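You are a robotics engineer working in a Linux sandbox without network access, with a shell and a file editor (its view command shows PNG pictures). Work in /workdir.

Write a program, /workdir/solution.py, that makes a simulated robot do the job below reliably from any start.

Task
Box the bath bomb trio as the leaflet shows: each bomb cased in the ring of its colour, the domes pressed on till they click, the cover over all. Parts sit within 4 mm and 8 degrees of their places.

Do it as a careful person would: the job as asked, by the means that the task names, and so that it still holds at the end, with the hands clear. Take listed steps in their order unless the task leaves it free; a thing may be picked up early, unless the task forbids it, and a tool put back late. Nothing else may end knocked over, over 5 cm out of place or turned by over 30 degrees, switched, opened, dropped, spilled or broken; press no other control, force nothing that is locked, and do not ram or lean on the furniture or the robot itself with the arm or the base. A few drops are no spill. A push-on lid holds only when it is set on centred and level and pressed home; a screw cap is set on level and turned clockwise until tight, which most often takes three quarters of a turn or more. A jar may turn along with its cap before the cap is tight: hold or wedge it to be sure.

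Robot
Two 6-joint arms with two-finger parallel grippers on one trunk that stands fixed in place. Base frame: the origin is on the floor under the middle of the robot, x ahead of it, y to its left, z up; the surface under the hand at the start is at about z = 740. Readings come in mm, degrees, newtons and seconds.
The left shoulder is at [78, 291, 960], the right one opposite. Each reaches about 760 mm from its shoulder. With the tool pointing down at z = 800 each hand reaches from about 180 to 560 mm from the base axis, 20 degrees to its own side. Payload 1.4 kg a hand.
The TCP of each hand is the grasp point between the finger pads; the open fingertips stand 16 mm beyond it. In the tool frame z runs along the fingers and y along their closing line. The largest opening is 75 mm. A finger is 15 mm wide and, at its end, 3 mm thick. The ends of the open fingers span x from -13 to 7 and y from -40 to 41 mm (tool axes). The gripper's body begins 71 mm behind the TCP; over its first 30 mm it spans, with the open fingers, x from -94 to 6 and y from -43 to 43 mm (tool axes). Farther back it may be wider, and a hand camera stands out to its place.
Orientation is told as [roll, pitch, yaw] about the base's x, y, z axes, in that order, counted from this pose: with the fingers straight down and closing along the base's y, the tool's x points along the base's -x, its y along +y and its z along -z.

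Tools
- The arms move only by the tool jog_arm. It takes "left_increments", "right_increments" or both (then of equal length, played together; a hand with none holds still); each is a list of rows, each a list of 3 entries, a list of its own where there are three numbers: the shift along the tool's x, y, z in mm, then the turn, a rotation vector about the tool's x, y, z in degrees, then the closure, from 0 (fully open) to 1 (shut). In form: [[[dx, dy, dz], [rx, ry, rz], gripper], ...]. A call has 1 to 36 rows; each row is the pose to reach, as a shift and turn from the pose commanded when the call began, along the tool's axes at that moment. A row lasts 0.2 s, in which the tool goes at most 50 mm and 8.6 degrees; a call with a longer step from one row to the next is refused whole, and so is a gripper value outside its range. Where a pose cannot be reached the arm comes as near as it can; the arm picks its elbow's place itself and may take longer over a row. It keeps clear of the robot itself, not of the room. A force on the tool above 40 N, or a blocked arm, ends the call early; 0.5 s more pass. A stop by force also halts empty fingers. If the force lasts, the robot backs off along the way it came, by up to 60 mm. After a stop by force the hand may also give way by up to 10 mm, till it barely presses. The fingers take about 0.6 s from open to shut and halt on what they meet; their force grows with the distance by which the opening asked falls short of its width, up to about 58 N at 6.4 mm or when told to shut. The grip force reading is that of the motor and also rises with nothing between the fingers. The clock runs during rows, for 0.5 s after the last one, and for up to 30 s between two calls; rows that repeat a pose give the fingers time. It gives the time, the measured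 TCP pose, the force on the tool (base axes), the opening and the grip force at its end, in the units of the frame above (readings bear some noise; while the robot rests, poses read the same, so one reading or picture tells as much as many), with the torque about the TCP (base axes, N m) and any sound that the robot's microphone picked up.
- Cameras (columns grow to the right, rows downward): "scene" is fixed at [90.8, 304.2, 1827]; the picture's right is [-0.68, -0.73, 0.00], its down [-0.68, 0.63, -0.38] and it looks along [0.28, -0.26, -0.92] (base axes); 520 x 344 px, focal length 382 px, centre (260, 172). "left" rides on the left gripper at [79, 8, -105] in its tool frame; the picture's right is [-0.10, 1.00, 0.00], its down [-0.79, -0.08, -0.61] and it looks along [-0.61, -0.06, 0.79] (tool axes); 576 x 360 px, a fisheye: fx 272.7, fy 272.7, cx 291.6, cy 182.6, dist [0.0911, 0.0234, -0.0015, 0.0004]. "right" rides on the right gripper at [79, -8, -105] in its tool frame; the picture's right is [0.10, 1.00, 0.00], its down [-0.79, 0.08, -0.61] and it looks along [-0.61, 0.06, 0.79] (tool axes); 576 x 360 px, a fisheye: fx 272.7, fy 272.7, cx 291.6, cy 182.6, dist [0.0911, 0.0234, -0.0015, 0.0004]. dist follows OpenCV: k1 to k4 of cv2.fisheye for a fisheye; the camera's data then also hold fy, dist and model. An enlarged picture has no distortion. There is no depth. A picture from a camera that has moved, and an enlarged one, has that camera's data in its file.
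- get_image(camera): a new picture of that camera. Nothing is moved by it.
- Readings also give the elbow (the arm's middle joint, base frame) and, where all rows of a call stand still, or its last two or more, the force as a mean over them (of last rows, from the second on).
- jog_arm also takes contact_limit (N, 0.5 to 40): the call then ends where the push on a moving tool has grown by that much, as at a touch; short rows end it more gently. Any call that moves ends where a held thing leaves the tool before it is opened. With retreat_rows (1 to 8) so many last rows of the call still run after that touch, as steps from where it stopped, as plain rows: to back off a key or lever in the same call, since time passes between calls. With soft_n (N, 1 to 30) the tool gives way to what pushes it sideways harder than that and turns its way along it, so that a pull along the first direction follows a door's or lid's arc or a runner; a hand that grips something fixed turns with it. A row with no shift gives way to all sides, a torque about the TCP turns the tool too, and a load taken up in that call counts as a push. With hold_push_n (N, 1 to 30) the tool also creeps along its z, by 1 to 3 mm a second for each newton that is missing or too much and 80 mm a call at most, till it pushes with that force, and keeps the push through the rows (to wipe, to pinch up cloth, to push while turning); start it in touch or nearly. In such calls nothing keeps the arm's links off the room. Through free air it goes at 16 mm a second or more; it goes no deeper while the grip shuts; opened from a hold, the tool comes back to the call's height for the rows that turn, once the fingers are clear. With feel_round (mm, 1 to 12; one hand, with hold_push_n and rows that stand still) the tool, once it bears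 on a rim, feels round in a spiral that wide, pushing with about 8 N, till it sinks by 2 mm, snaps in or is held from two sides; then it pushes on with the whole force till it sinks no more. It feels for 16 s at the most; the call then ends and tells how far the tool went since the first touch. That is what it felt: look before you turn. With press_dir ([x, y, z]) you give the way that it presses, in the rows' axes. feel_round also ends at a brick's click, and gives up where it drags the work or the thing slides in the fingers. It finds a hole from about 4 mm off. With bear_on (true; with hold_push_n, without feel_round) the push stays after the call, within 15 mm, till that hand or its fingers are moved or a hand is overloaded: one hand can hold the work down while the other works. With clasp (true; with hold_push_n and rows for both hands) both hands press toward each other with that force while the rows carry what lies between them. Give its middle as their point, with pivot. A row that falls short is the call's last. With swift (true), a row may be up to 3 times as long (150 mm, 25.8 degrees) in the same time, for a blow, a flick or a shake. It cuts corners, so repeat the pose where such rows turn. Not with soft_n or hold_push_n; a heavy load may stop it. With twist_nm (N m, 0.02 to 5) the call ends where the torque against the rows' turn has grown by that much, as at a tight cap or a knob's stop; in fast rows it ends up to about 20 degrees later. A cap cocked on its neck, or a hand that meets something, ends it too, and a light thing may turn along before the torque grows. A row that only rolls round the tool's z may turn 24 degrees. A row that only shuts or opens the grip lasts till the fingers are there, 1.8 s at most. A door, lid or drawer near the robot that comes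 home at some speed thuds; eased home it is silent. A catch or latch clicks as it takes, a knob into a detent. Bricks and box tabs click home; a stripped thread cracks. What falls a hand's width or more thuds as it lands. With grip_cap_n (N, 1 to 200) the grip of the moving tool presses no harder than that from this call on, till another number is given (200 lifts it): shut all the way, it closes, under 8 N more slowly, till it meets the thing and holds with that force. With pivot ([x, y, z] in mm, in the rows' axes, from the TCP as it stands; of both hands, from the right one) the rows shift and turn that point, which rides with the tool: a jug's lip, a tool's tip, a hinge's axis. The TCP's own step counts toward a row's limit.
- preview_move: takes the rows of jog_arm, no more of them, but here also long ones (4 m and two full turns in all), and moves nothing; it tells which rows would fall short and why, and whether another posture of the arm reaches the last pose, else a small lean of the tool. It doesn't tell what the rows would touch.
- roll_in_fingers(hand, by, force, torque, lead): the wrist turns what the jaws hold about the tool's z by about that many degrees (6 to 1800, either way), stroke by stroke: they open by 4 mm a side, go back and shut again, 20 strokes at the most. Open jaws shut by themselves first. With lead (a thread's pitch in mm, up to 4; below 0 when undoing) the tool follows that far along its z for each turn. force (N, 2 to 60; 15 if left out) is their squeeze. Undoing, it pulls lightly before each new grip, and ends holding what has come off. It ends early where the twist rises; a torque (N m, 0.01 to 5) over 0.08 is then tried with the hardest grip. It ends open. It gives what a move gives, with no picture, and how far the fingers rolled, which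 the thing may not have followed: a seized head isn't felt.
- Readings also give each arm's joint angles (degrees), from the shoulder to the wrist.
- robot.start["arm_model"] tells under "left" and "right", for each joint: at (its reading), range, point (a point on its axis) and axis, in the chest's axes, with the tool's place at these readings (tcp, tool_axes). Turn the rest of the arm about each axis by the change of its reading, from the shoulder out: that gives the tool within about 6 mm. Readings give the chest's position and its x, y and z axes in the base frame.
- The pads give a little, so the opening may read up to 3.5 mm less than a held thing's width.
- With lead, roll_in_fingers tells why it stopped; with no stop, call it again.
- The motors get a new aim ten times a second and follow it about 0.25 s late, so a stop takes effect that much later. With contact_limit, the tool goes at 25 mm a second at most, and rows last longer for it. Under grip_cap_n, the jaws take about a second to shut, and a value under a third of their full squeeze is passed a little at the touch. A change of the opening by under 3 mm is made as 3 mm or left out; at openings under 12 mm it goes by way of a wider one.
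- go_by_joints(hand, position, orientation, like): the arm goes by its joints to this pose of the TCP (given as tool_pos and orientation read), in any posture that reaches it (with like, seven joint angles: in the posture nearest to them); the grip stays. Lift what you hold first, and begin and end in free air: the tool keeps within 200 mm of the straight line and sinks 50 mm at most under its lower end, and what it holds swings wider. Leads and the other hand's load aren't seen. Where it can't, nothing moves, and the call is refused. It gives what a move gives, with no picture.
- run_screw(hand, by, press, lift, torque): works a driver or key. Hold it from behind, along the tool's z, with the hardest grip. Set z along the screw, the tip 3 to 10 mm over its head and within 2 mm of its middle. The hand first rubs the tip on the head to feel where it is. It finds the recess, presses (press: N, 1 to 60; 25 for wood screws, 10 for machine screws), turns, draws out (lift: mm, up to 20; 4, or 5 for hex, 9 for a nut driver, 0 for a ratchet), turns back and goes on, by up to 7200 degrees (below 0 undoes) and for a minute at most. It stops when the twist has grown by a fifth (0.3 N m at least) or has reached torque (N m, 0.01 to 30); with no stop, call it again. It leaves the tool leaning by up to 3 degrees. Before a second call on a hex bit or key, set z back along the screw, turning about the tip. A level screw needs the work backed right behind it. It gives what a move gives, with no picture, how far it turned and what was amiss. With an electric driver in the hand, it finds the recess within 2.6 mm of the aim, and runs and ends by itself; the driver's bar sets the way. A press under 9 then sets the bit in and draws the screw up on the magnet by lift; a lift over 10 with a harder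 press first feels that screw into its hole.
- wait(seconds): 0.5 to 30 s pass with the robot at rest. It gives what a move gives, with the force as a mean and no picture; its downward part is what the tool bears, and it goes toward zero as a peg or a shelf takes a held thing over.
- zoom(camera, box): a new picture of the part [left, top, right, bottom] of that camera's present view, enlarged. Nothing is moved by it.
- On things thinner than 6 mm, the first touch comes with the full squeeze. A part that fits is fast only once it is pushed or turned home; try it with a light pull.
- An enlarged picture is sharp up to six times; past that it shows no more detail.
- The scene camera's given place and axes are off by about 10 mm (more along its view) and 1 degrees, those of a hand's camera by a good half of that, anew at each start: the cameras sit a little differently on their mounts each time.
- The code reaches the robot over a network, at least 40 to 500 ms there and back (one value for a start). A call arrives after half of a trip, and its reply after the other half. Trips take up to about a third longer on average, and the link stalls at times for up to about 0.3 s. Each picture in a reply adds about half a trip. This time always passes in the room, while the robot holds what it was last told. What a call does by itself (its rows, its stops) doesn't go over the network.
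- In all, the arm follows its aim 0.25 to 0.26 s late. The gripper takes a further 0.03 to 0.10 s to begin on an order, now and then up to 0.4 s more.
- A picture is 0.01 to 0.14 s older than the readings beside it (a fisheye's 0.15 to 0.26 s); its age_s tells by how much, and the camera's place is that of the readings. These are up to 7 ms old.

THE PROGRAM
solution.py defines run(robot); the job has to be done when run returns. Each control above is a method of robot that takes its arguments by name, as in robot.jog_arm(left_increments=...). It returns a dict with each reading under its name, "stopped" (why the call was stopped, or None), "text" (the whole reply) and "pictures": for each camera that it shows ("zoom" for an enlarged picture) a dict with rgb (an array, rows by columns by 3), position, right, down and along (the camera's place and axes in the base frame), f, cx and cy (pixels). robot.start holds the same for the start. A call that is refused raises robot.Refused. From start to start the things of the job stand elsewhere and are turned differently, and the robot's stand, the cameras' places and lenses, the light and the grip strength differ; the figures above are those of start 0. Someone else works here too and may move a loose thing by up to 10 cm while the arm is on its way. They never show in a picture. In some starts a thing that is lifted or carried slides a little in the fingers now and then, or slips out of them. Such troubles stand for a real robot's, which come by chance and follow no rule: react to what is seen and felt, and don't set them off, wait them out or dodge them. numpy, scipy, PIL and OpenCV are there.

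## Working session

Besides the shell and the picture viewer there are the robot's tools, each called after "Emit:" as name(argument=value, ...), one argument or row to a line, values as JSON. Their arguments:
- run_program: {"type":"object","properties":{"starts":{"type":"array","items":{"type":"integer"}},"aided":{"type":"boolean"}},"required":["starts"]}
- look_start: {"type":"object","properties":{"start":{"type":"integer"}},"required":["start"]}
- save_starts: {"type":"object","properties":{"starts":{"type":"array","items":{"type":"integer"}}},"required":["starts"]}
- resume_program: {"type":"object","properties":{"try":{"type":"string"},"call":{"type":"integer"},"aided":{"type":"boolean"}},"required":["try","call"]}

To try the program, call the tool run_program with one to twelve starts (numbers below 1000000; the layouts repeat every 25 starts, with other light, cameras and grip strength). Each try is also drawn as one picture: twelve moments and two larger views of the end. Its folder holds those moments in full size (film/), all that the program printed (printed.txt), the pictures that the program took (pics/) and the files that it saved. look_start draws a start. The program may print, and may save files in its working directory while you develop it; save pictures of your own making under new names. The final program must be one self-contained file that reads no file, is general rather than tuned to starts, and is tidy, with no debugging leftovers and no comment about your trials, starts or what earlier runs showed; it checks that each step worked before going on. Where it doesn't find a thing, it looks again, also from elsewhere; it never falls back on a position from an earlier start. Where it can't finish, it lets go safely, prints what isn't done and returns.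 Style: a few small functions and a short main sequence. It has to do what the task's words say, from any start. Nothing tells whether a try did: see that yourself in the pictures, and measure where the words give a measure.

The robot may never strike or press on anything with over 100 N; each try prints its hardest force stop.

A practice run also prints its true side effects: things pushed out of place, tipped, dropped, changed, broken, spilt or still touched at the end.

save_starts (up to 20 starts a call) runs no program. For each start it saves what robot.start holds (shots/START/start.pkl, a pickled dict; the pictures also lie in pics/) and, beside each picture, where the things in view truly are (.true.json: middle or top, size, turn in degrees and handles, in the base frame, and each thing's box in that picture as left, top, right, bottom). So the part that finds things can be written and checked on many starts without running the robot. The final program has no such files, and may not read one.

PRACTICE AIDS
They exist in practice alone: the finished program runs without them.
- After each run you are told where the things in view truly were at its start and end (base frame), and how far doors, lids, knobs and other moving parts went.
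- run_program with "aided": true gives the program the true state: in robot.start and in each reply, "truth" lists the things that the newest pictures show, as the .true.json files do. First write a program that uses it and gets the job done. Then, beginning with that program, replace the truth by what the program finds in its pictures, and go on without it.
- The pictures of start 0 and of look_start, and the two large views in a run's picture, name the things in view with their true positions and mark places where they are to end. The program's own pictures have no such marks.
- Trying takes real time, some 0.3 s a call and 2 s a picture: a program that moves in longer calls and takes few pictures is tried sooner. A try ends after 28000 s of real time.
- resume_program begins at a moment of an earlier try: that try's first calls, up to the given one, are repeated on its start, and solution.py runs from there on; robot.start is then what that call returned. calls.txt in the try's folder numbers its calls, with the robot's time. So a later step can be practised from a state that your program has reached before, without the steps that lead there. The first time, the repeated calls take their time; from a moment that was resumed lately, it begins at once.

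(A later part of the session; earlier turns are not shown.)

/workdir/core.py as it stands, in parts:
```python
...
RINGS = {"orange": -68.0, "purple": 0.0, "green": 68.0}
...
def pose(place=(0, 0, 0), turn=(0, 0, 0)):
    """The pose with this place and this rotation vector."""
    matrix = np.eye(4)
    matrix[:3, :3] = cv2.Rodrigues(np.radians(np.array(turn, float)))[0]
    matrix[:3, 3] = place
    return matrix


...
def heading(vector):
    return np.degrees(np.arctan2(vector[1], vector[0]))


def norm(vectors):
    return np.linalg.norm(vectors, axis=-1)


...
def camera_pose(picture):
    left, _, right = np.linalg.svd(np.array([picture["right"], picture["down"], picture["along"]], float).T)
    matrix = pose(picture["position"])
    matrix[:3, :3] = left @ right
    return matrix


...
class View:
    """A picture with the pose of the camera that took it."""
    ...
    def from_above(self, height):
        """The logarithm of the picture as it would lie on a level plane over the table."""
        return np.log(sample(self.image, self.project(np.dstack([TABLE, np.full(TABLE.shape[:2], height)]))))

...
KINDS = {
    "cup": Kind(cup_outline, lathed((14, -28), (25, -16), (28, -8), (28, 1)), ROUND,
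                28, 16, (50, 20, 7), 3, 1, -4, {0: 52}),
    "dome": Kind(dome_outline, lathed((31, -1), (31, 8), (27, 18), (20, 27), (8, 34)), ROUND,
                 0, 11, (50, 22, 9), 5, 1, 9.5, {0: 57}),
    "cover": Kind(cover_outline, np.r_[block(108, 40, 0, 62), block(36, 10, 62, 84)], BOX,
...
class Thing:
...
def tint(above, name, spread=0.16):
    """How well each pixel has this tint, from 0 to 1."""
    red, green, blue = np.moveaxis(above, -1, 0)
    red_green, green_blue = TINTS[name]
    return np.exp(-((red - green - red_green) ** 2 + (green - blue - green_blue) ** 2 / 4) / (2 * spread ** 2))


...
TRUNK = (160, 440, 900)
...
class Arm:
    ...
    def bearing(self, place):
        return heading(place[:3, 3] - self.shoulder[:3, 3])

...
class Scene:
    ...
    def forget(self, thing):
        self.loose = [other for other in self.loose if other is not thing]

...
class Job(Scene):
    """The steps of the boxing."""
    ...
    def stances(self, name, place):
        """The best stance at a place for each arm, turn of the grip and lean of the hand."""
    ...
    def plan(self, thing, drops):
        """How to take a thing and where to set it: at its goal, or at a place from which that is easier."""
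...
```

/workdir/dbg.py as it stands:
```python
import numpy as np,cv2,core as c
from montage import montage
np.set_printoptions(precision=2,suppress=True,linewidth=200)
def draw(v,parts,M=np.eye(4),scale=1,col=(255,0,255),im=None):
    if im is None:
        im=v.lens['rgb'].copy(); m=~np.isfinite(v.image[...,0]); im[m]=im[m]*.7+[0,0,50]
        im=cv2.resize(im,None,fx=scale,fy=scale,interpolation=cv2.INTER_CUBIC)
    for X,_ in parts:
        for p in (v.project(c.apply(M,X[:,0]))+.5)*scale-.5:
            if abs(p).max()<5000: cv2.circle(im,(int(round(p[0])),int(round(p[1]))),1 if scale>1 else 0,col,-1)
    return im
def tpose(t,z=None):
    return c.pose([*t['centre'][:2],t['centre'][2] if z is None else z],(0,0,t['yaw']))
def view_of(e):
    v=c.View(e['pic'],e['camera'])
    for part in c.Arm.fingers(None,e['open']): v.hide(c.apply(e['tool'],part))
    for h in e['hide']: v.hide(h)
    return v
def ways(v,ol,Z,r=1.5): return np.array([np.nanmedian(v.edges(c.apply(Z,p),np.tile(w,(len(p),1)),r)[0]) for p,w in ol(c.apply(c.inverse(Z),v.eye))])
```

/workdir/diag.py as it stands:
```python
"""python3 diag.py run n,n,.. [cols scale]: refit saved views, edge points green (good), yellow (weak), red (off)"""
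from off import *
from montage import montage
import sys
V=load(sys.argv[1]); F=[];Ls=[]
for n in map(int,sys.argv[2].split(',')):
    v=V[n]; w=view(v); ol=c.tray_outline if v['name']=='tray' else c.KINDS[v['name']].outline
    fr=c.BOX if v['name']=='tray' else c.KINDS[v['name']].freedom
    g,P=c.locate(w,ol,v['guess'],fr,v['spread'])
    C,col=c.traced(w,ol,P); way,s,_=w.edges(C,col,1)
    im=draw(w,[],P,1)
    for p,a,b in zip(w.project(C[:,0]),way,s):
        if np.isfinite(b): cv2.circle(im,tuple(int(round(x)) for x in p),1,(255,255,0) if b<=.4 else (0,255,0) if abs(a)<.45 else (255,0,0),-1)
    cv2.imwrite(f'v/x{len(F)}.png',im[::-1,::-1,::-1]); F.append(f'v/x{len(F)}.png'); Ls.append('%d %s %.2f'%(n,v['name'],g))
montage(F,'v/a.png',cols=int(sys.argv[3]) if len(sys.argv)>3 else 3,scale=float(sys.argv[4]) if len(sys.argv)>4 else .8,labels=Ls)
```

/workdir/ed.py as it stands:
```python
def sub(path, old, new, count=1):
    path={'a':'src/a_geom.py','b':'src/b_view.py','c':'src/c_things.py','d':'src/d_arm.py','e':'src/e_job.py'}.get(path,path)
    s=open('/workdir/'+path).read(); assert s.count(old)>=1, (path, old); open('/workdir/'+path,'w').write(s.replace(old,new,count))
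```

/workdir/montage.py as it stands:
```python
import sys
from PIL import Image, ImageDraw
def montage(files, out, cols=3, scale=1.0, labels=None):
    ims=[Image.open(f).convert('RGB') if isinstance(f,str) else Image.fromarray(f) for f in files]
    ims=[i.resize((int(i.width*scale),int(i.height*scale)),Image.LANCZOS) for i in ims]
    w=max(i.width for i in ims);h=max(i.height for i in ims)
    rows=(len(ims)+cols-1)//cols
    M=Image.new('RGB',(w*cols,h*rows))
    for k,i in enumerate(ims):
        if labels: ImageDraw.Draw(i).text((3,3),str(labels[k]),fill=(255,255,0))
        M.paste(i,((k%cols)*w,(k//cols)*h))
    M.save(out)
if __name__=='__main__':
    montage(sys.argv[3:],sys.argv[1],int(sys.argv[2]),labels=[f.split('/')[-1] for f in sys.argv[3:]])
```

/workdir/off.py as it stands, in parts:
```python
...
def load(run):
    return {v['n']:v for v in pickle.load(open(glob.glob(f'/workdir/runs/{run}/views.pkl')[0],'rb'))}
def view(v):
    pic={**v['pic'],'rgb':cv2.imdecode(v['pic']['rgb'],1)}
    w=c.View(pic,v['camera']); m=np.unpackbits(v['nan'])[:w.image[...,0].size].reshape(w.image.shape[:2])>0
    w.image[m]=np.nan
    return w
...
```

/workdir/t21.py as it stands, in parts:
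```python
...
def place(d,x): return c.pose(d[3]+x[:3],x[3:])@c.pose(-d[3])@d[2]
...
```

View /workdir/v/a.png

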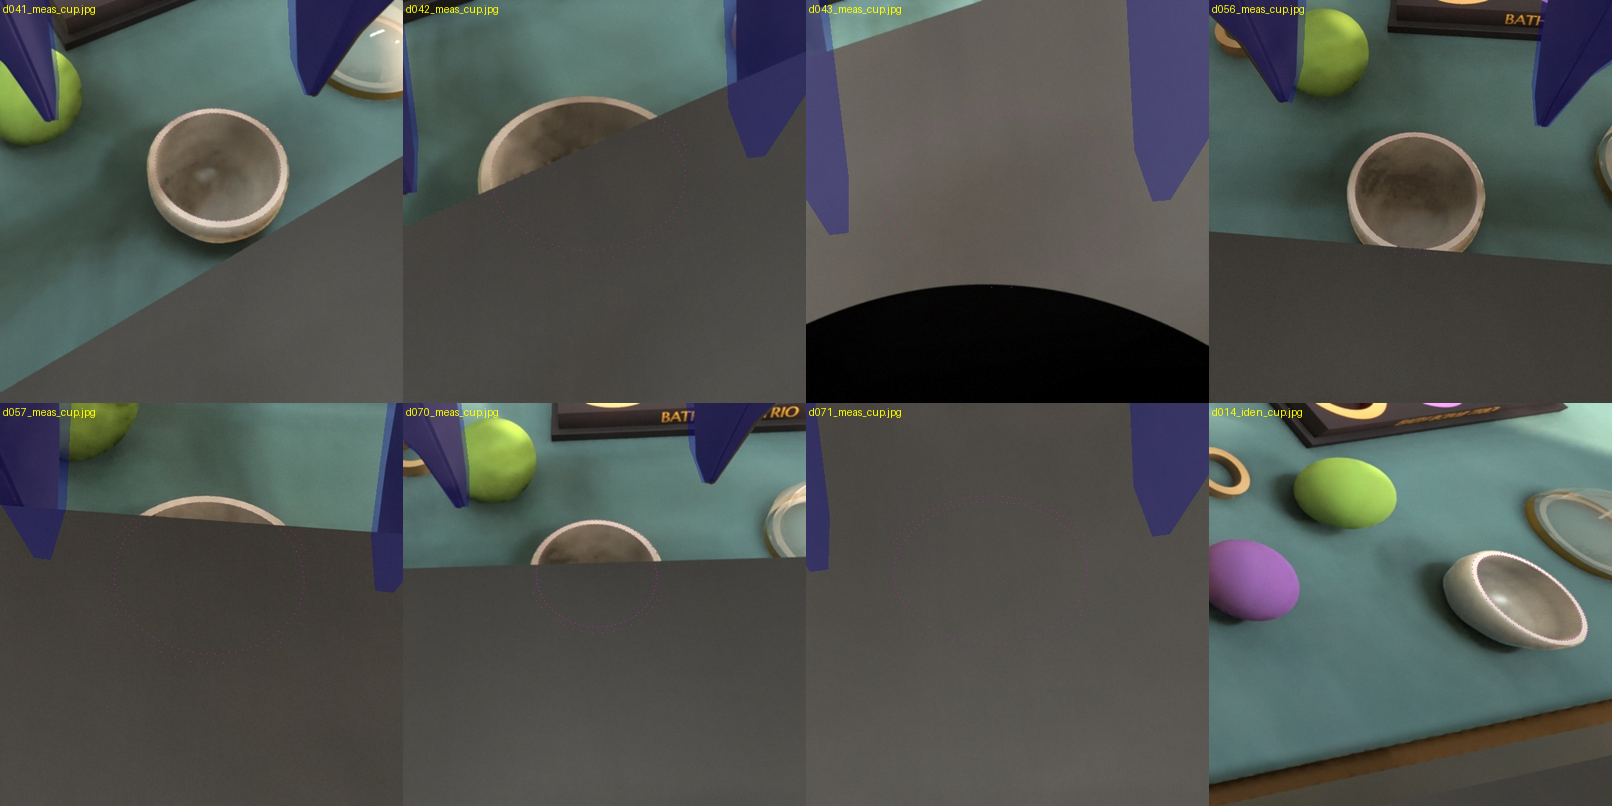

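```bash
cd /workdir && cat off.py | head -40; cat > t27.py <<'E'
from off import *
V=load('028_start20')
rows=[]
for n in (41,42,43,56,57,70):
    w=view(V[n]); rgb=w.lens['rgb'].astype(float)
    grey=(abs(rgb[...,0]-rgb[...,1])<9)&(abs(rgb[...,2]-rgb[...,1])<12)
    grey=cv2.morphologyEx(np.uint8(grey),cv2.MORPH_CLOSE,np.ones((5,5)))
    grey=cv2.morphologyEx(grey,cv2.MORPH_OPEN,np.ones((15,15)))
    H,W=grey.shape
    for col in range(120,W-120,60):
        z=np.nonzero(grey[:,col]==0)[0]
        if len(z)==0 or z[0]<3: continue
        r=z[0]; d=np.array([(col+.5-w.lens['cx'])/w.lens['f'],(r+.5-w.lens['cy'])/w.lens['f'],1]); d=w.camera[:3,:3]@d
        rows.append((n,w.eye,d))
        print(n,w.eye.round(),[ (z_,round(w.eye[0]+d[0]*(z_-w.eye[2])/d[2])) for z_ in (820,840,850,860,870,880)])
E
python3 t27.py
```

```text
"""dev: offline access to the saved views"""
import pickle,glob,cv2,numpy as np,core as c
from dbg import draw,tpose,ways
def load(run):
    return {v['n']:v for v in pickle.load(open(glob.glob(f'/workdir/runs/{run}/views.pkl')[0],'rb'))}
def view(v):
    pic={**v['pic'],'rgb':cv2.imdecode(v['pic']['rgb'],1)}
    w=c.View(pic,v['camera']); m=np.unpackbits(v['nan'])[:w.image[...,0].size].reshape(w.image.shape[:2])>0
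    w.image[m]=np.nan
    return w
ORIGIN={'cup':14,'dome':-13.7,'cover':-42,'bomb':0}
def truth_rel(v,t_est):
    """true origin of the thing in the true tray's frame"""
    key={'bomb':'small'}.get(v['name'].split()[-1],v['name'].split()[-1])
    Y=[y for y in v['truth'] if 'tray' in y['name']][0]
    T=[t for t in v['truth'] if key in t['name']]
    L=[c.apply(c.inverse(tpose(Y,764)),t['centre'])+(0,0,ORIGIN[v['name'].split()[-1]]) for t in T]
    k=np.argmin([c.norm(l-t_est) for l in L]); return L[k],T[k]
41 [130.  18. 931.] [(820, 164), (840, 158), (850, 155), (860, 152), (870, 149), (880, 146)]
41 [130.  18. 931.] [(820, 164), (840, 158), (850, 155), (860, 152), (870, 149), (880, 146)]
41 [130.  18. 931.] [(820, 166), (840, 159), (850, 156), (860, 153), (870, 150), (880, 147)]
41 [130.  18. 931.] [(820, 163), (840, 157), (850, 154), (860, 151), (870, 148), (880, 145)]
41 [130.  18. 931.] [(820, 162), (840, 157), (850, 154), (860, 151), (870, 148), (880, 145)]
41 [130.  18. 931.] [(820, 162), (840, 156), (850, 153), (860, 151), (870, 148), (880, 145)]
42 [125.   9. 895.] [(820, 182), (840, 167), (850, 159), (860, 152), (870, 144), (880, 136)]
42 [125.   9. 895.] [(820, 182), (840, 167), (850, 159), (860, 152), (870, 144), (880, 136)]
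42 [125.   9. 895.] [(820, 182), (840, 167), (850, 159), (860, 151), (870, 144), (880, 136)]
42 [125.   9. 895.] [(820, 182), (840, 167), (850, 159), (860, 151), (870, 144), (880, 136)]
42 [125.   9. 895.] [(820, 182), (840, 167), (850, 159), (860, 151), (870, 144), (880, 136)]
42 [125.   9. 895.] [(820, 181), (840, 166), (850, 158), (860, 151), (870, 144), (880, 136)]
43 [130.   5. 876.] [(820, 203), (840, 177), (850, 164), (860, 151), (870, 137), (880, 124)]
43 [130.   5. 876.] [(820, 203), (840, 177), (850, 164), (860, 150), (870, 137), (880, 124)]
56 [119. -41. 942.] [(820, 165), (840, 158), (850, 154), (860, 150), (870, 146), (880, 143)]
56 [119. -41. 942.] [(820, 165), (840, 157), (850, 154), (860, 150), (870, 146), (880, 142)]
56 [119. -41. 942.] [(820, 164), (840, 157), (850, 153), (860, 150), (870, 146), (880, 142)]
56 [119. -41. 942.] [(820, 164), (840, 157), (850, 153), (860, 149), (870, 146), (880, 142)]
56 [119. -41. 942.] [(820, 164), (840, 157), (850, 153), (860, 149), (870, 146), (880, 142)]
56 [119. -41. 942.] [(820, 163), (840, 156), (850, 152), (860, 149), (870, 145), (880, 141)]
57 [116. -44. 902.] [(820, 184), (840, 167), (850, 159), (860, 151), (870, 142), (880, 134)]
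57 [116. -44. 902.] [(820, 184), (840, 167), (850, 159), (860, 151), (870, 142), (880, 134)]
57 [116. -44. 902.] [(820, 184), (840, 167), (850, 159), (860, 150), (870, 142), (880, 134)]
57 [116. -44. 902.] [(820, 183), (840, 167), (850, 159), (860, 150), (870, 142), (880, 134)]
57 [116. -44. 902.] [(820, 183), (840, 167), (850, 158), (860, 150), (870, 142), (880, 134)]
57 [116. -44. 902.] [(820, 183), (840, 166), (850, 158), (860, 150), (870, 142), (880, 134)]
70 [106. -40. 927.] [(820, 182), (840, 168), (850, 161), (860, 154), (870, 147), (880, 139)]
70 [106. -40. 927.] [(820, 181), (840, 167), (850, 160), (860, 153), (870, 146), (880, 139)]
70 [106. -40. 927.] [(820, 182), (840, 167), (850, 160), (860, 153), (870, 146), (880, 139)]
70 [106. -40. 927.] [(820, 181), (840, 167), (850, 160), (860, 153), (870, 146), (880, 139)]
70 [106. -40. 927.] [(820, 180), (840, 167), (850, 160), (860, 153), (870, 146), (880, 139)]
70 [106. -40. 927.] [(820, 180), (840, 166), (850, 159), (860, 152), (870, 145), (880, 138)]
```

```bash
cd /workdir && ls -t *.py | head -30; grep -l "shots" *.py; ls shots | head -50 | tr '\n' ' '; for f in $(grep -l "\.plan(" t*.py); do echo == $f; cat $f; done
```

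```text
t27.py
core.py
ed.py
solution.py
spy.py
t26.py
probe.py
t25.py
t24.py
t23.py
t22.py
t21.py
t20.py
summ.py
t19.py
diag.py
dev_solution.py
expk.py
t18.py
t17.py
t16.py
t15.py
t14.py
off.py
t13.py
t12.py
sh.py
t11.py
t10.py
t9.py
show_starts.py
t25.py
truths.py
0 1 10 11 12 13 14 15 16 17 18 19 2 20 21 22 23 24 3 4 5 6 7 8 9 
```

```bash
cd /workdir && cat t25.py; cat build.py ed.py
```

```text
import pickle,glob,numpy as np,core as c,off
from scipy.spatial.transform import Rotation
np.set_printoptions(suppress=True,linewidth=200,precision=2)
for f in sorted(glob.glob('shots/*/start.pkl'))[:6]:
    s=pickle.load(open(f,'rb'))
    for n in c.SIDE:
        told=c.pose(s[n+'_tool_pos']); told[:3,:3]=Rotation.from_euler('xyz',s[n+'_orientation'],degrees=True).as_matrix()
        q=c.backward(c.SIDE[n],c.inverse(c.pose((60,300*c.SIDE[n],960)))@told@c.DOWN)
        print(n,q,np.array(s[n+'_joint angles']),s[n+'_tool_pos'],s[n+'_orientation'],s[n+'_elbow'])
print(s['arm_model'])
V=off.load('023_start22')
for n in (165,167,169,173,175,181): print(n,c.backward(-1,c.inverse(c.pose((60,-300,960)))@V[n]['tool']))
import glob
def build():
    s=''.join(open(f).read() for f in sorted(glob.glob('/workdir/src/*.py')))
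    open('/workdir/core.py','w').write(s); return s
if __name__=='__main__': build()
def sub(path, old, new, count=1):
    path={'a':'src/a_geom.py','b':'src/b_view.py','c':'src/c_things.py','d':'src/d_arm.py','e':'src/e_job.py'}.get(path,path)
    s=open('/workdir/'+path).read(); assert s.count(old)>=1, (path, old); open('/workdir/'+path,'w').write(s.replace(old,new,count))
```

```bash
cd /workdir && cat truths.py; ls shots/20/pics; python3 -c "
import json;print(json.dumps(json.load(open('shots/20/pics/000_scene.true.json')))[:1500])" 
```

```text
import json,numpy as np
def load(s):
    things={}
    for c in ['scene','left','right']:
        for t in json.load(open(f'/workdir/shots/{s}/pics/000_{c}.true.json'))['things']: things[(t['name'],tuple(t['centre']))]=t
    return list(things.values())
000_left.json
000_left.png
000_left.true.json
000_right.json
000_right.png
000_right.true.json
000_scene.json
000_scene.png
000_scene.true.json
{"time_s": 0.0, "things": [{"name": "gift tray", "centre": [376.0, -105.0, 755.0], "size": [218.0, 82.0, 18.0], "yaw": -90.0, "tilt": 0, "foot_top_z": [746.0, 764.0], "box": [250, 139, 292, 185]}, {"name": "case cup", "centre": [220.0, -18.0, 760.0], "size": [53.0, 53.0, 28.0], "yaw": -116.0, "tilt": 0, "foot_top_z": [746.0, 774.0], "box": [208, 143, 224, 157]}, {"name": "small bath bomb", "centre": [249.0, 260.0, 768.0], "size": [45.0, 45.0, 45.0], "yaw": 173.0, "tilt": 0, "foot_top_z": [746.0, 791.0], "box": [209, 103, 221, 115]}, {"name": "case cup", "centre": [525.0, 257.0, 754.0], "size": [53.0, 53.0, 28.0], "yaw": 148.0, "tilt": 0, "foot_top_z": [740.0, 768.0], "box": [277, 99, 290, 109]}, {"name": "small bath bomb", "centre": [253.0, 131.0, 768.0], "size": [45.0, 45.0, 45.0], "yaw": 68.0, "tilt": 0, "foot_top_z": [746.0, 791.0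], "box": [214, 119, 227, 131]}, {"name": "case cup", "centre": [475.0, 172.0, 760.0], "size": [53.0, 53.0, 28.0], "yaw": -91.0, "tilt": 0, "foot_top_z": [746.0, 774.0], "box": [270, 108, 284, 119]}, {"name": "small bath bomb", "centre": [294.0, 32.0, 768.0], "size": [45.0, 45.0, 45.0], "yaw": -9.0, "tilt": 0, "foot_top_z": [746.0, 791.0], "box": [229, 131, 243, 144]}, {"name": "ribboned cover", "centre": [452.0, -498.0, 788.0], "size": [216.0, 80.0, 84.0], "yaw": 65.0, "tilt": 0, "foot_top_z": [746.0, 830.0], "box": [320, 201, 363, 294]}, {"name": "case dome", "centre": [249.0, -130.0, 762.0], "size": [59.0, 58.0, 32.0], "yaw": 32.0, "tilt": 0, "
```

```bash
cd /workdir && python3 - <<'E'
from ed import sub
sub('d','''# The robot keeps these balls on its hand (middle, radius) out of the box that ends at TRUNK.
BALLS = np.array([(8, 42, -12, 15), (8, -42, -12, 15), (-54, 24, -118, 50), (-54, -24, -118, 50), (70, 0, -160, 15)])''',
'''# These balls on the hand (middle, radius) stay out of the box that ends at TRUNK; the last is the camera's lens.
BALLS = np.array([(8, 42, -12, 15), (8, -42, -12, 15), (-54, 24, -118, 50), (-54, -24, -118, 50), (70, 0, -160, 15),
                  (79, 0, -105, 0)])''')
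E
python3 build.py; cat > plan_all.py <<'E'
"""dev: plan every layout from the truth"""
import pickle,sys,numpy as np,core as c,truths
class R:
    Refused=Exception
def st(s): return '%s r%d l%d s%d c%.0f%s'%(s.arm.name[0],c.norm(s.place[:2,3]-s.arm.shoulder[:2,3]),np.degrees(np.arctan2((s.hold[:3,2]@(s.hold[:3,1]*0+np.cross(s.hold[:3,1],(0,0,1)))),-s.hold[2,2])).round(),(c.heading(-(s.place@s.hold)[:,0])-s.arm.bearing(s.place)+180)%360-180,s.cost,'W' if s.width>70 else '')
for n in map(int,sys.argv[1:]) if len(sys.argv)>1 else range(25):
    r=R(); r.start=pickle.load(open(f'shots/{n}/start.pkl','rb')); j=c.Job(r)
    w=c.View(r.start['pictures']['scene'],c.camera_pose(r.start['pictures']['scene']))
    m=np.nan_to_num(c.tint(w.from_above(c.MAT),'mat'))>.4
    pts=np.argwhere(c.cv2.morphologyEx(np.uint8(m),c.cv2.MORPH_OPEN,np.ones((9,9)))>0)
    j.mat=c.cv2.fillConvexPoly(np.zeros(m.shape,np.uint8),c.cv2.convexHull(pts[:,::-1].astype(np.int32)),1).astype(float)
    cols=list(c.RINGS)
    for t in truths.load(n):
        x,y,z=t['centre']; k=t['name'].split()[-1]
        if k=='tray': j.tray=c.pose((x,y,764),(0,0,t['yaw']))
        elif k in('cup','dome','cover') or 'small' in t['name']:
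            name=k if k!='bomb' else cols.pop()+' bomb'
            j.loose.append(c.Thing(name,c.pose((x,y,t['foot_top_z'][0]+c.KINDS[name].rest),(0,0,t['yaw']))))
    o=[]
    for name,ring in c.STEPS:
        seat=c.pose((c.RINGS[ring],0,c.KINDS[name].seat))
        ways={t:c.norm(t.place[:3,3]-(j.tray@seat)[:3,3]) for t in j.loose if t.name==name}
        if not ways: o.append('none '+name); continue
        t=min(ways,key=ways.get)
        try:
            for _ in range(3):
                p,d,direct=j.plan(t,j.stances(name,j.tray@seat))
                if not direct or p.cost>4 or d.cost>4: o.append('%s(%d,%d) %s > %s%s'%(name[:3],*t.place[:2,3],st(p),st(d),'' if direct else ' R'))
                if direct: break
                t.place=d.place
        except c.Trouble as e: o.append('FAIL %s %s'%(name,t.place[:2,3]))
        j.forget(t); j.boxed[name,ring]=c.Thing(name,seat)
    print(n,j.tray[:2,3],' | '.join(o),flush=True)
E
time python3 plan_all.py
```

```text
0 [363. -28.] 
1 [426.  -1.] 
2 [541.  -5.] dom(580,-430) r r536 l20 s-45 c2 > r r384 l20 s0 c0 R | cov(645,-320) r r585 l30 s0 c4 > r r448 l30 s51 c3 R | cov(410,-20) r r448 l30 s-38 c4W > r r564 l30 s-33 c5W
3 [449.  40.] 
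4 [380. 127.] 
5 [539. -88.] cup(679,249) l r621 l35 s0 c4 > l r403 l35 s0 c3 R | cup(486,401) l r437 l15 s0 c0 > l r348 l15 s0 c0 R | pur(394,298) l r334 l15 s0 c0 > l r616 l35 s-15 c5 | gre(573,268) l r513 l15 s0 c0 > l r368 l15 s0 c0 R | cov(629,-433) r r584 l35 s31 c7W > r r431 l35 s5 c6W R
6 [408.  19.] 
7 [ 497. -106.] cup(624,330) l r564 l25 s0 c1 > l r313 l25 s0 c1 R | gre(567,218) l r513 l15 s0 c0 > l r424 l15 s0 c0 R
8 [343.  85.] 
9 [354. 126.] 
10 [477.  59.] cov(526,-275) r r466 l15 s-8 c1W > r r368 l15 s-32 c1W R
11 [485.  70.] ora(686,128) l r649 l45 s0 c6 > l r432 l15 s30 c0 | pur(679,327) l r619 l35 s15 c4 > l r483 l15 s15 c0 | dom(447,-383) r r395 l15 s0 c0 > r r403 l15 s0 c0 R
12 [549.  40.] gre(677,406) l r626 l40 s0 c4 > l r588 l35 s-30 c3 | cov(594,-245) r r536 l40 s-5 c9W > r r595 l40 s-34 c11W
13 [460.  52.] cup(682,470) l r644 l40 s0 c9 > l r476 l40 s0 c4 R | cov(666,-303) r r606 l35 s18 c7 > r r431 l35 s54 c6 R
14 [457.  58.] 
15 [342.  36.] 
16 [441.  81.] 
17 [452.  18.] 
18 [501. -78.] cup(712,342) l r653 l45 s0 c6 > l r610 l45 s-30 c9 | gre(621,403) l r570 l25 s0 c1 > l r457 l15 s0 c0 R | cov(651,-334) r r591 l35 s3 c6W > r r493 l35 s-44 c7W
19 [499. -35.] 
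20 [ 376. -105.] cup(220,-18) l r355 l35 s-75 c9 > l r368 l35 s0 c3 R
21 [374.  37.] 
22 [549. -60.] cup(564,259) l r505 l15 s0 c0 > l r438 l15 s0 c0 R | cup(407,306) l r347 l15 s-45 c1 > l r403 l15 s0 c0 R | pur(589,397) l r537 l20 s0 c0 > l r607 l35 s-15 c4 | gre(418,235) r r643 l40 s0 c6 > r r518 l20 s45 c1
23 [434.  66.] 
24 [502.  20.] cup(683,389) l r629 l40 s0 c4 > l r583 l40 s15 c4 | dom(688,-134) r r649 l45 s-15 c6 > r r587 l45 s0 c6 R | cov(710,-311) r r650 l45 s12 c15W > r r470 l45 s59 c14W R
real	3m34.076s
user	3m33.719s
sys	0m0.344s
```

```bash
cd /workdir && for s in 0 12; do echo == $s; awk '/BOX cover/{f=1} f' runs/028_start$s/log.txt | grep -v "iden_" | cut -c1-170 | head -75; done
```

```text
== 0
 825 BOX cover purple call 528 cpu 42 drag [[[0.2, 0.0], [-0.1, 0.1], [0.2, 0.2]], [[0.0, -0.1], [-0.0, -0.1], [0.2, -0.0]]]
 825  PLAN r r493 lean15 swing18 c0.4 w20 -> r r402 lean15 swing-17 c0.1 w20 
 836    191 meas_cover 0.99 (535.6 -373.5 744.8|0.5 1.5|7.5) d(-12.4 2.6 -7.9)  T(552, -366, 788) t0 y-170
 839    192 meas_cover 0.95 (536.4 -372.0 744.8|0.5 1.5|7.5) d(1.0 1.4 0.0)  T(552, -366, 788) t0 y-170
 847    193 meas_cover 0.88 (535.3 -371.8 744.7|1.8 1.8|7.7) d(-1.1 0.3 -0.2)  T(552, -366, 788) t0 y-170
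 853    194 meas_cover 0.89 (532.2 -371.0 771.5|2.1 1.6|7.6) d(0.5 0.3 -0.0) op19.7 T(549, -365, 815) t1 y-170
 863    195 meas_cover 0.93 (359.4 -31.9 825.7|-0.5 -0.2|24.1) d(0.8 0.0 0.1) op19.7 T(362, -35, 867) t1 y-153 rel(0.5 0.9)
 863    196 read_tray 1.00 (358.7 -30.9 764.0|0.1 0.3|-155.6) d(0.9 -0.7 -0.0)  T(362, -34, 755) t0 y-153
 867    197 meas_cover 0.88 (358.8 -32.0 811.2|0.3 0.4|24.4) d(-0.3 0.1 0.2) op19.7 T(362, -35, 853) t0 y-153 rel(0.5 0.9)
 867    198 read_tray 0.97 (358.9 -30.6 764.3|0.1 0.2|-155.6) d(0.5 -0.9 0.3)  T(362, -34, 755) t0 y-153
 870    199 meas_cover 0.93 (359.5 -31.3 781.5|0.1 0.5|24.3) d(0.0 -0.1 0.0) op19.7 T(362, -34, 823) t0 y-153 rel(0.0 0.0)
 870    200 read_tray 0.96 (359.4 -30.3 764.0|0.0 0.3|-155.6) d(-0.1 -1.0 0.0)  T(362, -34, 755) t0 y-153
 874    201 meas_cover 0.93 (357.8 -32.1 766.0|0.3 0.5|24.3) d(-0.1 -0.0 0.1) op19.7 T(361, -35, 808) t0 y-153 rel(1.3 0.4)
 874    202 read_tray 0.97 (359.5 -30.2 763.7|-0.1 0.3|-155.6) d(-0.1 -1.1 -0.3)  T(362, -34, 755) t0 y-153
 878      settle [-3.9 -0.2 -0.5] -0.1 step [ 0.   -0.68 -0.09  0.  ] got [ 0.06 -0.53 -0.05 -0.08] e-0.1
 879      settle [-0.6 -0.9 -0.4] -0.1 step [ 0.   -0.11 -0.2   0.  ] got [-0.03 -0.36 -0.42 -0.02] e0.1
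 881      settle [ 1.2  0.9 -0.3] 0.0 step [0.   0.21 0.22 0.  ] got [ 0.07  0.47 -0.02  0.05] e-0.1
 883      settle [-0.8  0.5 -0.4] -0.1 step [ 0.   -0.14  0.12  0.  ] got [-0.03 -0.06  0.21 -0.05] e0.0
 885      settle [-0.7 -0.1 -0.4] -0.0 step [ 0.   -0.13 -0.02  0.  ] got [-0.01 -0.03 -0.08  0.05] e0.0
 885    203 meas_cover 0.94 (360.3 -30.2 766.2|0.1 -0.1|24.2) d(0.0 -0.0 -0.0) op19.7 T(362, -33, 808) t0 y-153 rel(-0.5 -0.9)
 885    204 read_tray 0.92 (361.7 -29.7 758.9|0.6 -1.4|-155.8) d(-2.3 -0.6 -5.1)  T(362, -34, 755) t0 y-153
 889      settle [-4.1  0.5  2. ] 0.1 step [ 0.35 -0.93  0.08  0.  ] got [ 0.23 -0.49 -0.01 -0.03] e-0.1
 891      settle [-1.6  0.4  0.9] 0.1 step [ 0.   -0.29  0.07  0.  ] got [-0.07 -0.09  0.04  0.03] e0.1
 893      settle [-1.4  0.5  1.1] 0.1 step [ 0.   -0.24  0.09  0.  ] got [0.04 0.02 0.   0.01] e-0.1
 895      settle [-1.1  0.5  1.1] 0.1 step [ 0.   -0.21  0.11  0.  ] got [-0.01  0.02  0.01  0.02] e-0.0
 897      settle [-1.1  0.7  1.2] 0.1 step [ 0.2  -0.33  0.15  0.  ] got [ 0.17 -0.28  0.13  0.03] e0.0
 897    205 meas_cover 0.93 (361.1 -29.2 766.1|0.5 0.4|24.1) d(-1.5 -0.2 0.1) op19.7 T(364, -31, 806) t0 y-153 rel(-3.1 -1.8)
 897    206 read_tray 0.93 (368.8 -25.4 759.6|-0.2 -0.2|-155.8) d(-10.6 -1.6 -4.4)  T(362, -34, 755) t0 y-153
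 901      settle [-10.9   2.4   1.3] -0.1 step [ 0.31 -2.    0.46  0.  ] got [ 0.42 -1.29  0.3   0.04] e0.0
 903      settle [-4.7  0.4  0. ] -0.3 step [ 0.   -0.84  0.04  0.  ] got [ 0.01 -0.   -0.01 -0.05] e-0.0
 905      settle [-4.7  0.7  0. ] -0.2 step [ 0.   -0.83  0.12  0.  ] got [ 0.03 -0.2   0.07  0.  ] e-0.0
 907      settle [-3.5  0.5  0. ] -0.2 step [ 0.   -0.62  0.1   0.  ] got [0.03 0.02 0.   0.  ] e-0.0
 909      settle [-3.3  0.5  0. ] -0.2 step [ 0.   -0.59  0.1   0.  ] got [0.01 0.01 0.   0.01] e-0.0
 911      settle [-3.2  0.6  0. ] -0.2 step [ 0.   -0.58  0.11  0.  ] got [0.01 0.01 0.   0.01] e-0.0
 911    207 meas_cover 0.91 (361.6 -29.3 764.8|1.6 1.2|23.8) d(-2.7 -0.2 -0.2) op19.7 T(369, -29, 804) t1 y-153 rel(-8.1 -0.4)
 911    208 read_tray 0.80 (357.6 -31.5 760.0|0.9 -2.2|-155.9) d(2.1 -0.7 -4.0)  T(362, -33, 755) t0 y-153
 915      settle [ 1.2  0.2 -2. ] -0.4 step [-0.31  0.38 -0.06 -0.45] got [-0.11  0.32 -0.05 -0.48] e0.1
 917      settle [-1.  -0.3 -1.7] -0.0 step [-0.26 -0.02 -0.07  0.  ] got [-0.17 -0.08  0.08  0.07] e0.1
 919      settle [-0.5 -0.6 -0.8] -0.1 step [ 0.   -0.08 -0.15  0.  ] got [ 0.05  0.07 -0.16 -0.1 ] e-0.1
 919   over [0.8 0.4 1.9 0. ]
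 922   sunk [-0.7 -1.1 -2.6 -0.1] True
 922   ENTER cover True
 922    209 meas_cover 0.85 (357.5 -32.9 761.5|3.4 2.3|24.2) d(-1.7 0.1 -0.0) op19.7 T(366, -31, 800) t3 y-153 rel(-4.5 0.0)
 922    210 read_tray 0.71 (357.1 -32.2 761.5|1.6 -0.8|-155.4) d(2.9 -0.2 -2.5)  T(362, -33, 755) t0 y-153
 925   release at (-6.5 -0.5 -4.0|1.3 0.3)
 930    211 meas_cover 0.91 (359.2 -31.7 760.8|3.3 1.6|24.2) d(-7.2 -0.7 1.0)  T(368, -30, 800) t3 y-153 rel(-6.7 0.1)
 930    212 read_tray 0.80 (372.7 -24.3 754.3|1.0 0.8|-155.6) d(-14.6 -1.0 -9.7)  T(362, -33, 755) t0 y-153
 930  SEAT cover (0.8 0.2 8.8|-3.7 -0.1|179.9) False
 930  TROUBLE the cover doesn't sit right
 936 BOX cover purple call 598 cpu 46 drag [[[0.2, 0.0], [-0.1, 0.1], [0.2, 0.2]], [[0.2, -0.1], [0.6, -0.3], [0.1, 0.3]]]
 938    213 meas_cover 0.96 (359.6 -32.7 760.9|3.2 1.6|24.2) d(-0.0 -1.0 0.1)  T(368, -30, 800) t3 y-153 rel(-6.7 0.1)
 938    214 meas_cover 0.96 (359.4 -32.9 761.0|3.3 1.6|24.2) d(-0.2 -0.1 0.1)  T(368, -30, 800) t3 y-153 rel(-6.7 0.1)
 938    215 read_tray 0.77 (359.0 -32.5 752.2|2.0 -0.2|-155.7) d(1.3 0.8 -11.8)  T(362, -33, 755) t0 y-153
 938  SEAT cover (1.0 1.4 9.0|-3.7 -0.1|179.9) False
 938  PLAN r r401 lean15 swing-17 c2.5 w20 -> r r402 lean15 swing-17 c0.6 w20 
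 944    216 meas_cover 0.95 (359.4 -34.2 762.7|3.4 2.1|24.3) d(-0.6 -1.2 1.6)  T(368, -30, 800) t3 y-153 rel(-6.7 0.1)
 947    217 meas_cover 0.95 (359.9 -33.1 762.0|3.3 1.9|24.3) d(0.9 0.8 -0.6)  T(368, -30, 800) t3 y-153 rel(-6.7 0.1)
 954    218 meas_cover 0.87 (358.3 -33.4 761.8|4.7 2.5|24.3) d(-1.6 0.4 -0.3)  T(368, -30, 800) t3 y-153 rel(-6.7 0.1)
 958      settle [ 3.4 -0.2  1.1] 0.0 step [ 0.    0.76 -0.02  0.  ] got [ 0.08  0.95 -0.07  0.02] e-0.1
 958    219 meas_cover 0.86 (358.5 -32.9 761.8|4.6 2.3|24.3) d(0.4 0.4 -0.0)  T(368, -30, 800) t3 y-153 rel(-6.7 0.1)
 964    220 meas_cover 0.94 (358.8 -32.7 790.5|3.5 1.9|24.4) d(1.0 0.1 0.2) op19.7 T(367, -31, 828) t3 y-153 rel(-5.4 0.5)
 967    221 meas_cover 0.93 (359.7 -31.8 828.9|-0.2 0.1|24.3) d(0.2 0.0 -0.2) op19.7 T(366, -31, 868) t1 y-153 rel(-4.5 0.0)
 967    222 read_tray 0.90 (355.5 -35.3 767.2|0.2 0.5|-155.6) d(5.5 2.0 3.2)  T(362, -33, 755) t0 y-153
 970    223 meas_cover 0.89 (360.1 -32.8 813.5|-0.1 0.4|24.4) d(-0.5 0.0 0.1) op19.7 T(364, -33, 853) t1 y-153 rel(-1.8 0.9)
 970    224 read_tray 0.97 (357.5 -32.9 766.2|0.0 0.3|-155.6) d(2.8 0.6 2.2)  T(362, -33, 755) t0 y-153
 974    225 meas_cover 0.93 (361.1 -31.0 782.8|-0.8 -0.2|24.1) d(0.3 -0.1 0.1) op19.7 T(364, -33, 823) t1 y-153 rel(-1.8 0.9)
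 974    226 read_tray 0.95 (358.4 -31.8 765.3|0.0 0.3|-155.6) d(1.5 0.0 1.3)  T(362, -33, 755) t0 y-153
 977    227 meas_cover 0.94 (359.4 -31.2 767.1|-0.2 0.3|24.2) d(-0.2 -0.0 0.1) op19.7 T(363, -33, 808) t1 y-153 rel(-0.9 0.5)
 977    228 read_tray 0.98 (358.4 -30.8 763.9|-0.5 -0.1|-155.8) d(1.0 -1.0 -0.1)  T(362, -33, 755) t0 y-153
 981      settle [-1.3 -0.9  0. ] 0.0 step [ 0.   -0.22 -0.21  0.  ] got [ 0.05 -0.46 -0.08 -0.06] e-0.0
 983      settle [ 1.4 -1.2  0. ] -0.0 step [ 0.    0.26 -0.27  0.  ] got [ 0.05  0.1  -0.25 -0.01] e-0.0
 985      settle [ 1.  -0.2  0. ] 0.0 step [ 0.    0.18 -0.04  0.  ] got [-0.03  0.4  -0.   -0.01] e-0.1
 987      settle [-0.9 -0.4  0. ] -0.0 step [ 0.   -0.16 -0.11  0.  ] got [-0.02 -0.63 -0.02 -0.07] e0.0
 989      settle [ 2.5 -0.6  0. ] 0.0 step [ 0.    0.44 -0.13  0.  ] got [ 0.02  0.62 -0.3   0.04] e0.0
 991      settle [-0.9  0.1  0. ] -0.0 step [ 0.   -0.17  0.01  0.  ] got [ 0.   -0.34  0.15  0.07] e-0.0
== 12
 807 BOX cover purple call 569 cpu 46 drag [[[0.3, 0.1], [0.2, 0.1], [0.0, -0.2]], [[0.2, -0.1], [0.2, 0.3], [-0.3, -0.2]]]
 807  PLAN r r534 lean25 swing-4 c2.0 w71 -> r r370 lean25 swing-18 c2.0 w71 RELAY (410.0 -180.0 746.0|0.0 0.0|-90.0)
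 814    201 meas_cover 0.98 (590.8 -248.6 746.6|0.2 0.2|-90.7) d(-6.3 -2.3 -4.0)  T(594, -245, 788) t0 y-90
 817    202 meas_cover 0.94 (591.8 -249.4 746.4|-0.3 0.1|-90.7) d(0.9 1.0 -0.3)  T(594, -245, 788) t0 y-90
 820      settle [-2.9  1.  -3.2] 0.2 step [-0.29 -0.52  0.35  0.  ] got [-0.17 -0.56  0.3  -0.01] e-0.1
 823    203 meas_cover 0.89 (591.5 -249.9 746.3|-0.3 0.1|-90.8) d(0.5 -0.3 -0.1)  T(594, -245, 788) t0 y-90
 827    204 meas_cover 0.91 (587.4 -249.6 773.6|0.7 0.3|-90.7) d(-0.2 -0.1 -0.1) op71.3 T(590, -245, 815) t1 y-90
 838   release at (213.2 -141.3 -17.0|-0.3 0.4)
 843  PLAN l r594 lean35 swing-35 c6.1 w20 -> l r557 lean35 swing-61 c7.5 w20 
 860    205 meas_cover 0.86 (406.5 -182.3 745.3|0.1 -0.8|-90.1) d(-0.1 -0.8 -1.7)  T(410, -177, 788) t0 y-89
 863    206 meas_cover 0.76 (406.0 -183.0 745.2|0.1 -0.9|-90.1) d(0.7 -0.5 -0.1)  T(410, -177, 788) t0 y-89
 869      settle [-1.1  1.6 -2.9] 0.3 step [-0.24 -0.17 -0.54  0.  ] got [-0.13 -0.24 -0.72  0.01] e0.2
 871      settle [-1.3 -0.1 -2.3] -0.1 step [-0.2 -0.2  0.   0. ] got [-0.62 -0.57  0.01 -0.05] e-0.1
 873      settle [2.9 0.2 5.4] -0.1 step [ 0.47  0.48 -0.03  0.  ] got [0.47 0.31 0.02 0.01] e-0.4
 875      settle [2.4 0.2 2.6] -0.1 step [ 0.19  0.5  -0.04  0.  ] got [0.67 0.67 0.04 0.02] e0.3
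 876      settle [-3.2 -0.1 -6.8] -0.0 step [-0.64 -0.42  0.01  0.  ] got [-0.18 -0.04 -0.01 -0.01] e-0.4
 878      settle [-0.7  0.  -2.6] -0.1 step [-0.25 -0.05 -0.02  0.  ] got [-0.03 -0.03  0.03  0.05] e-0.2
 881    207 meas_cover 0.74 (405.1 -182.9 744.8|0.2 -0.9|-90.3) d(-0.0 -0.9 -0.4)  T(410, -177, 788) t0 y-89
 884      settle [0.1 1.1 1.4] 0.1 step [ 0.18 -0.09 -0.38  0.  ] got [ 0.15 -0.1  -0.12  0.03] e0.2
 884    208 meas_cover 0.73 (405.4 -183.1 745.2|0.1 -0.8|-90.2) d(0.1 0.4 0.4)  T(410, -177, 788) t0 y-89
 889    209 meas_cover 0.74 (405.0 -180.5 774.0|0.2 -1.0|-90.2) d(-0.4 0.4 0.1) op19.8 T(409, -176, 817) t0 y-89
 898    210 meas_cover 0.75 (544.1 32.9 823.9|0.8 -0.0|-89.9) d(-0.1 0.1 0.3) op19.8 T(543, 40, 864) t1 y-89 rel(-3.1 -7.9)
 898    211 read_tray 0.90 (553.0 28.6 765.4|0.2 0.4|-89.8) d(2.3 4.5 1.4)  T(551, 37, 755) t0 y-89
 901    212 meas_cover 0.75 (540.6 34.0 791.5|3.1 -0.9|-89.7) d(-0.2 -0.1 0.1) op19.8 T(543, 39, 832) t3 y-89 rel(-2.1 -8.0)
 901    213 read_tray 0.52 (545.0 32.9 758.4|1.0 -1.0|-89.4) d(-2.0 -3.5 -5.6)  T(551, 37, 755) t0 y-89
 901  TROUBLE the tray isn't seen where it was
 913   release at (213.1 -143.4 -19.9|1.1 0.2)
 929    214 read_tray 0.97 (545.3 31.4 762.1|0.2 -0.4|-89.9) d(-3.4 -1.6 6.4)  T(551, 37, 755) t0 y-89
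 929 BOX cover purple call 638 cpu 50 drag [[[0.5, -0.1], [0.4, 0.1], [0.0, -0.2]], [[0.2, -0.1], [0.1, 0.3], [-0.3, -0.1]]]
 929  PLAN l r593 lean35 swing-35 c7.9 w20 -> l r557 lean35 swing-61 c8.5 w20 
 938    215 meas_cover 0.88 (406.0 -181.9 743.2|0.2 -1.3|-90.1) d(-0.3 0.8 -0.9)  T(412, -180, 788) t0 y-90
 941    216 meas_cover 0.79 (406.4 -183.2 743.9|-0.0 -1.2|-90.1) d(1.3 0.4 0.7)  T(412, -180, 788) t0 y-90
 947    217 meas_cover 0.74 (406.2 -183.8 744.4|-0.0 -1.0|-90.2) d(0.5 -0.2 0.5)  T(412, -180, 788) t0 y-90
 953    218 meas_cover 0.75 (404.7 -182.1 773.6|0.1 -1.0|-90.2) d(-0.2 0.2 0.1) op19.8 T(411, -178, 818) t0 y-90
 962    219 meas_cover 0.75 (552.8 29.3 834.6|-1.2 0.8|-90.0) d(-0.2 0.2 0.3) op19.8 T(552, 36, 879) t2 y-89 rel(1.0 1.0)
 962    220 read_tray 0.76 (550.0 26.8 756.4|0.3 0.7|-89.9) d(4.1 1.5 -7.6)  T(551, 37, 755) t0 y-89
 965    221 meas_cover 0.75 (548.2 31.6 816.7|-0.4 -0.1|-90.0) d(-0.1 -0.1 -0.0) op19.8 T(550, 38, 859) t1 y-89 rel(-1.0 -1.0)
 965    222 read_tray 0.76 (548.1 29.3 762.8|0.5 0.3|-90.0) d(1.6 -0.4 -1.2)  T(551, 37, 755) t0 y-89
 969    223 meas_cover 0.75 (543.4 33.0 776.9|0.8 -0.2|-89.9) d(-0.0 -0.0 0.0) op19.8 T(546, 38, 820) t1 y-89 rel(-1.1 -5.0)
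 969    224 read_tray 0.89 (547.5 28.5 758.3|2.2 0.0|-89.8) d(2.4 -0.9 -5.7)  T(551, 37, 755) t0 y-89
 972    225 meas_cover 0.76 (546.8 32.2 763.1|0.5 -0.4|-90.0) d(0.2 0.1 -0.0) op19.8 T(549, 39, 805) t0 y-89 rel(-2.0 -1.0)
 972    226 read_tray 0.82 (547.6 27.7 759.1|1.8 0.2|-89.9) d(3.2 -0.8 -4.9)  T(550, 37, 755) t0 y-89
 975      settle [-3.2  0.2 -3.7] 0.0 step [-0.37 -0.35 -0.12  0.  ] got [-0.23 -0.21 -0.2  -0.02] e-0.1
 977      settle [-0.8 -0.3 -0.8] -0.0 step [ 0.   -0.15  0.06  0.  ] got [-0.07 -0.52  0.03  0.  ] e0.3
 979      settle [ 0.9  0.1 -1.1] -0.0 step [ 0.    0.16 -0.02  0.  ] got [ 0.02  0.43 -0.03 -0.02] e-0.1
 980      settle [-1.  -0.2 -1. ] -0.0 step [ 0.   -0.18  0.03  0.  ] got [-0.05 -0.14  0.01  0.05] e0.2
 982      settle [-1.   0.3 -1.3] 0.1 step [-0.12 -0.11 -0.1   0.  ] got [ 0.01 -0.03  0.04  0.03] e-0.1
 984      settle [-0.5  0.7 -1. ] 0.1 step [ 0.   -0.09 -0.18  0.  ] got [ 0.03 -0.01 -0.15 -0.06] e0.0
 984    227 meas_cover 0.75 (549.0 31.2 765.4|-0.0 0.1|-89.9) d(0.0 0.0 0.0) op19.8 T(551, 37, 808) t0 y-89 rel(0.0 1.0)
 984    228 read_tray 0.93 (548.7 31.3 763.0|0.1 0.2|-89.8) d(-0.4 0.3 -1.0)  T(550, 37, 755) t0 y-89
 987      settle [-0.7 -0.1 -0.4] -0.1 step [ 0.   -0.14 -0.    0.  ] got [-0.07 -0.11  0.    0.01] e0.2
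 989      settle [-1.  -0.1 -0.6] -0.1 step [ 0.   -0.18 -0.01  0.  ] got [ 0.19  0.28 -0.02 -0.07] e-0.4
 991      settle [-0.6 -0.4 -0.3] -0.2 step [ 0.   -0.11  0.09  0.  ] got [-0.02 -0.39  0.04  0.06] e0.0
 993      settle [ 1.3 -0.4 -0.1] -0.1 step [0.   0.24 0.12 0.  ] got [0.01 0.4  0.4  0.02] e-0.0
 995      settle [-0.9  1.  -0.9] -0.0 step [ 0.   -0.17 -0.25  0.  ] got [ 0.01  0.05 -0.34 -0.05] e-0.1
 996      settle [-0.7 -0.5 -0.3] -0.2 step [ 0.   -0.14  0.11  0.  ] got [-0.09 -0.28  0.    0.01] e0.4
 996    229 meas_cover 0.75 (548.4 30.5 765.1|-0.1 0.0|-90.0) d(0.0 0.0 -0.0) op19.8 T(550, 37, 807) t0 y-89 rel(0.0 0.0)
 996    230 read_tray 0.97 (548.4 30.4 763.5|0.1 0.2|-89.9) d(0.5 -0.0 -0.5)  T(550, 37, 755) t0 y-89
1000      settle [-1.1  0.1 -1.2] -0.1 step [-0.12 -0.13 -0.04  0.  ] got [-0.5  -0.59 -0.05 -0.02] e0.4
1000    231 meas_cover 0.75 (549.8 29.9 767.6|-0.5 0.2|-90.0) d(0.0 0.0 0.0) op19.8 T(552, 36, 810) t1 y-89 rel(1.0 2.0)
1000    232 read_tray 0.99 (548.1 30.6 763.7|0.1 0.2|-89.9) d(0.3 -0.4 -0.3)  T(550, 37, 755) t0 y-89
1000   over [ 1.7 -0.6  3.9 -0.1]
1003   sunk [-0.6  1.  -5.4 -0. ] True
1003   ENTER cover True
1003    233 meas_cover 0.75 (547.8 31.8 758.4|0.2 -0.3|-90.0) d(-0.1 0.2 -0.0) op19.8 T(550, 37, 800) t0 y-89 rel(0.0 0.0)
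1003    234 read_tray 0.84 (548.0 29.1 760.1|1.7 0.0|-89.9) d(1.8 -0.5 -3.9)  T(550, 37, 755) t0 y-89
1006   release at (1.8 -0.6 -12.4|-0.6 0.1)
1011    235 meas_cover 0.89 (548.1 30.2 752.1|0.1 0.3|-89.7) d(-1.1 0.2 0.5)  T(550, 37, 794) t0 y-89 rel(0.0 0.0)
1011    236 read_tray 0.57 (548.4 30.7 763.5|0.1 0.2|-89.8) d(0.2 -0.1 -0.5)  T(550, 37, 755) t0 y-89
1011  TROUBLE the tray isn't seen where it was
1058    237 read_tray 0.78 (544.9 32.0 765.5|0.8 -1.0|-89.8) d(0.7 10.7 -7.7)  T(550, 37, 755) t0 y-89
1058 BOX cover purple call 719 cpu 59 drag [[[0.4, -0.1], [0.1, -0.1], [0.1, -0.3]], [[0.2, -0.1], [0.1, 0.3], [-0.3, -0.1]]]
1066    238 meas_cover 0.98 (547.5 28.6 753.2|-0.5 -0.4|-89.7) d(1.5 -0.6 1.1)  T(550, 37, 794) t0 y-89 rel(0.0 0.0)
1066    239 meas_cover 0.98 (547.6 28.6 753.2|-0.6 -0.4|-89.7) d(0.0 0.1 0.0)  T(550, 37, 794) t0 y-89 rel(0.0 0.0)
1066    240 read_tray 0.97 (547.8 29.2 765.2|-1.0 -0.5|-89.8) d(1.7 -0.7 1.2)  T(550, 37, 755) t0 y-89
```

```bash
cd /workdir && cat t20.py; sed -i "s/ol=c.tray_outline if v\['name'\]=='tray'/ol=(c.veiled_tray_outline if len(sys.argv)>5 else c.tray_outline) if v['name']=='tray'/" diag.py; python3 diag.py 028_start0 200,202,204,206,210,212 3 0.9 veiled
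```

```text
from off import *
import sys
def ol(gain):
    return lambda e:[(C,k*gain) for C,k in c.tray_outline(e)]
for run in sys.argv[1:]:
    V=load(run)
    for n,v in V.items():
        if v['name']=='tray' and n-1 in V and V[n-1]['name']=='cover' and V[n-1]['who']=='measure':
            w=view(v); cov=V[n-1]['P']
            m=cv2.dilate(np.uint8(c.tint(np.log(w.image),'ribbon',.2)>.2),np.ones((7,7)))>0; w.image[m]=np.nan
            Y=[y for y in v['truth'] if 'tray' in y['name']][0]; T=[y for y in v['truth'] if 'cover' in y['name']][0]
            tr=c.apply(c.inverse(tpose(Y,764)),T['centre'])-(0,0,42)
            o='%s %d h%d t%d cov%.2f'%(run[-2:],n,tr[2]+12,T['tilt'],V[n-1]['g'])
            for g,P in ((v['g'],v['P']),c.locate(w,ol(2.5),v['guess'],c.BOX,9),c.fit(w,ol(2.5),v['guess'],(2,2,2,.5,.5,.5),(3,2,1.5,1,1))):
                rel=c.inverse(P)@cov; mid=c.apply(rel,(0,0,42))-(0,0,42)
                o+=' | %.2f %s'%(g,(mid-tr).round(1))
            print(o)
```

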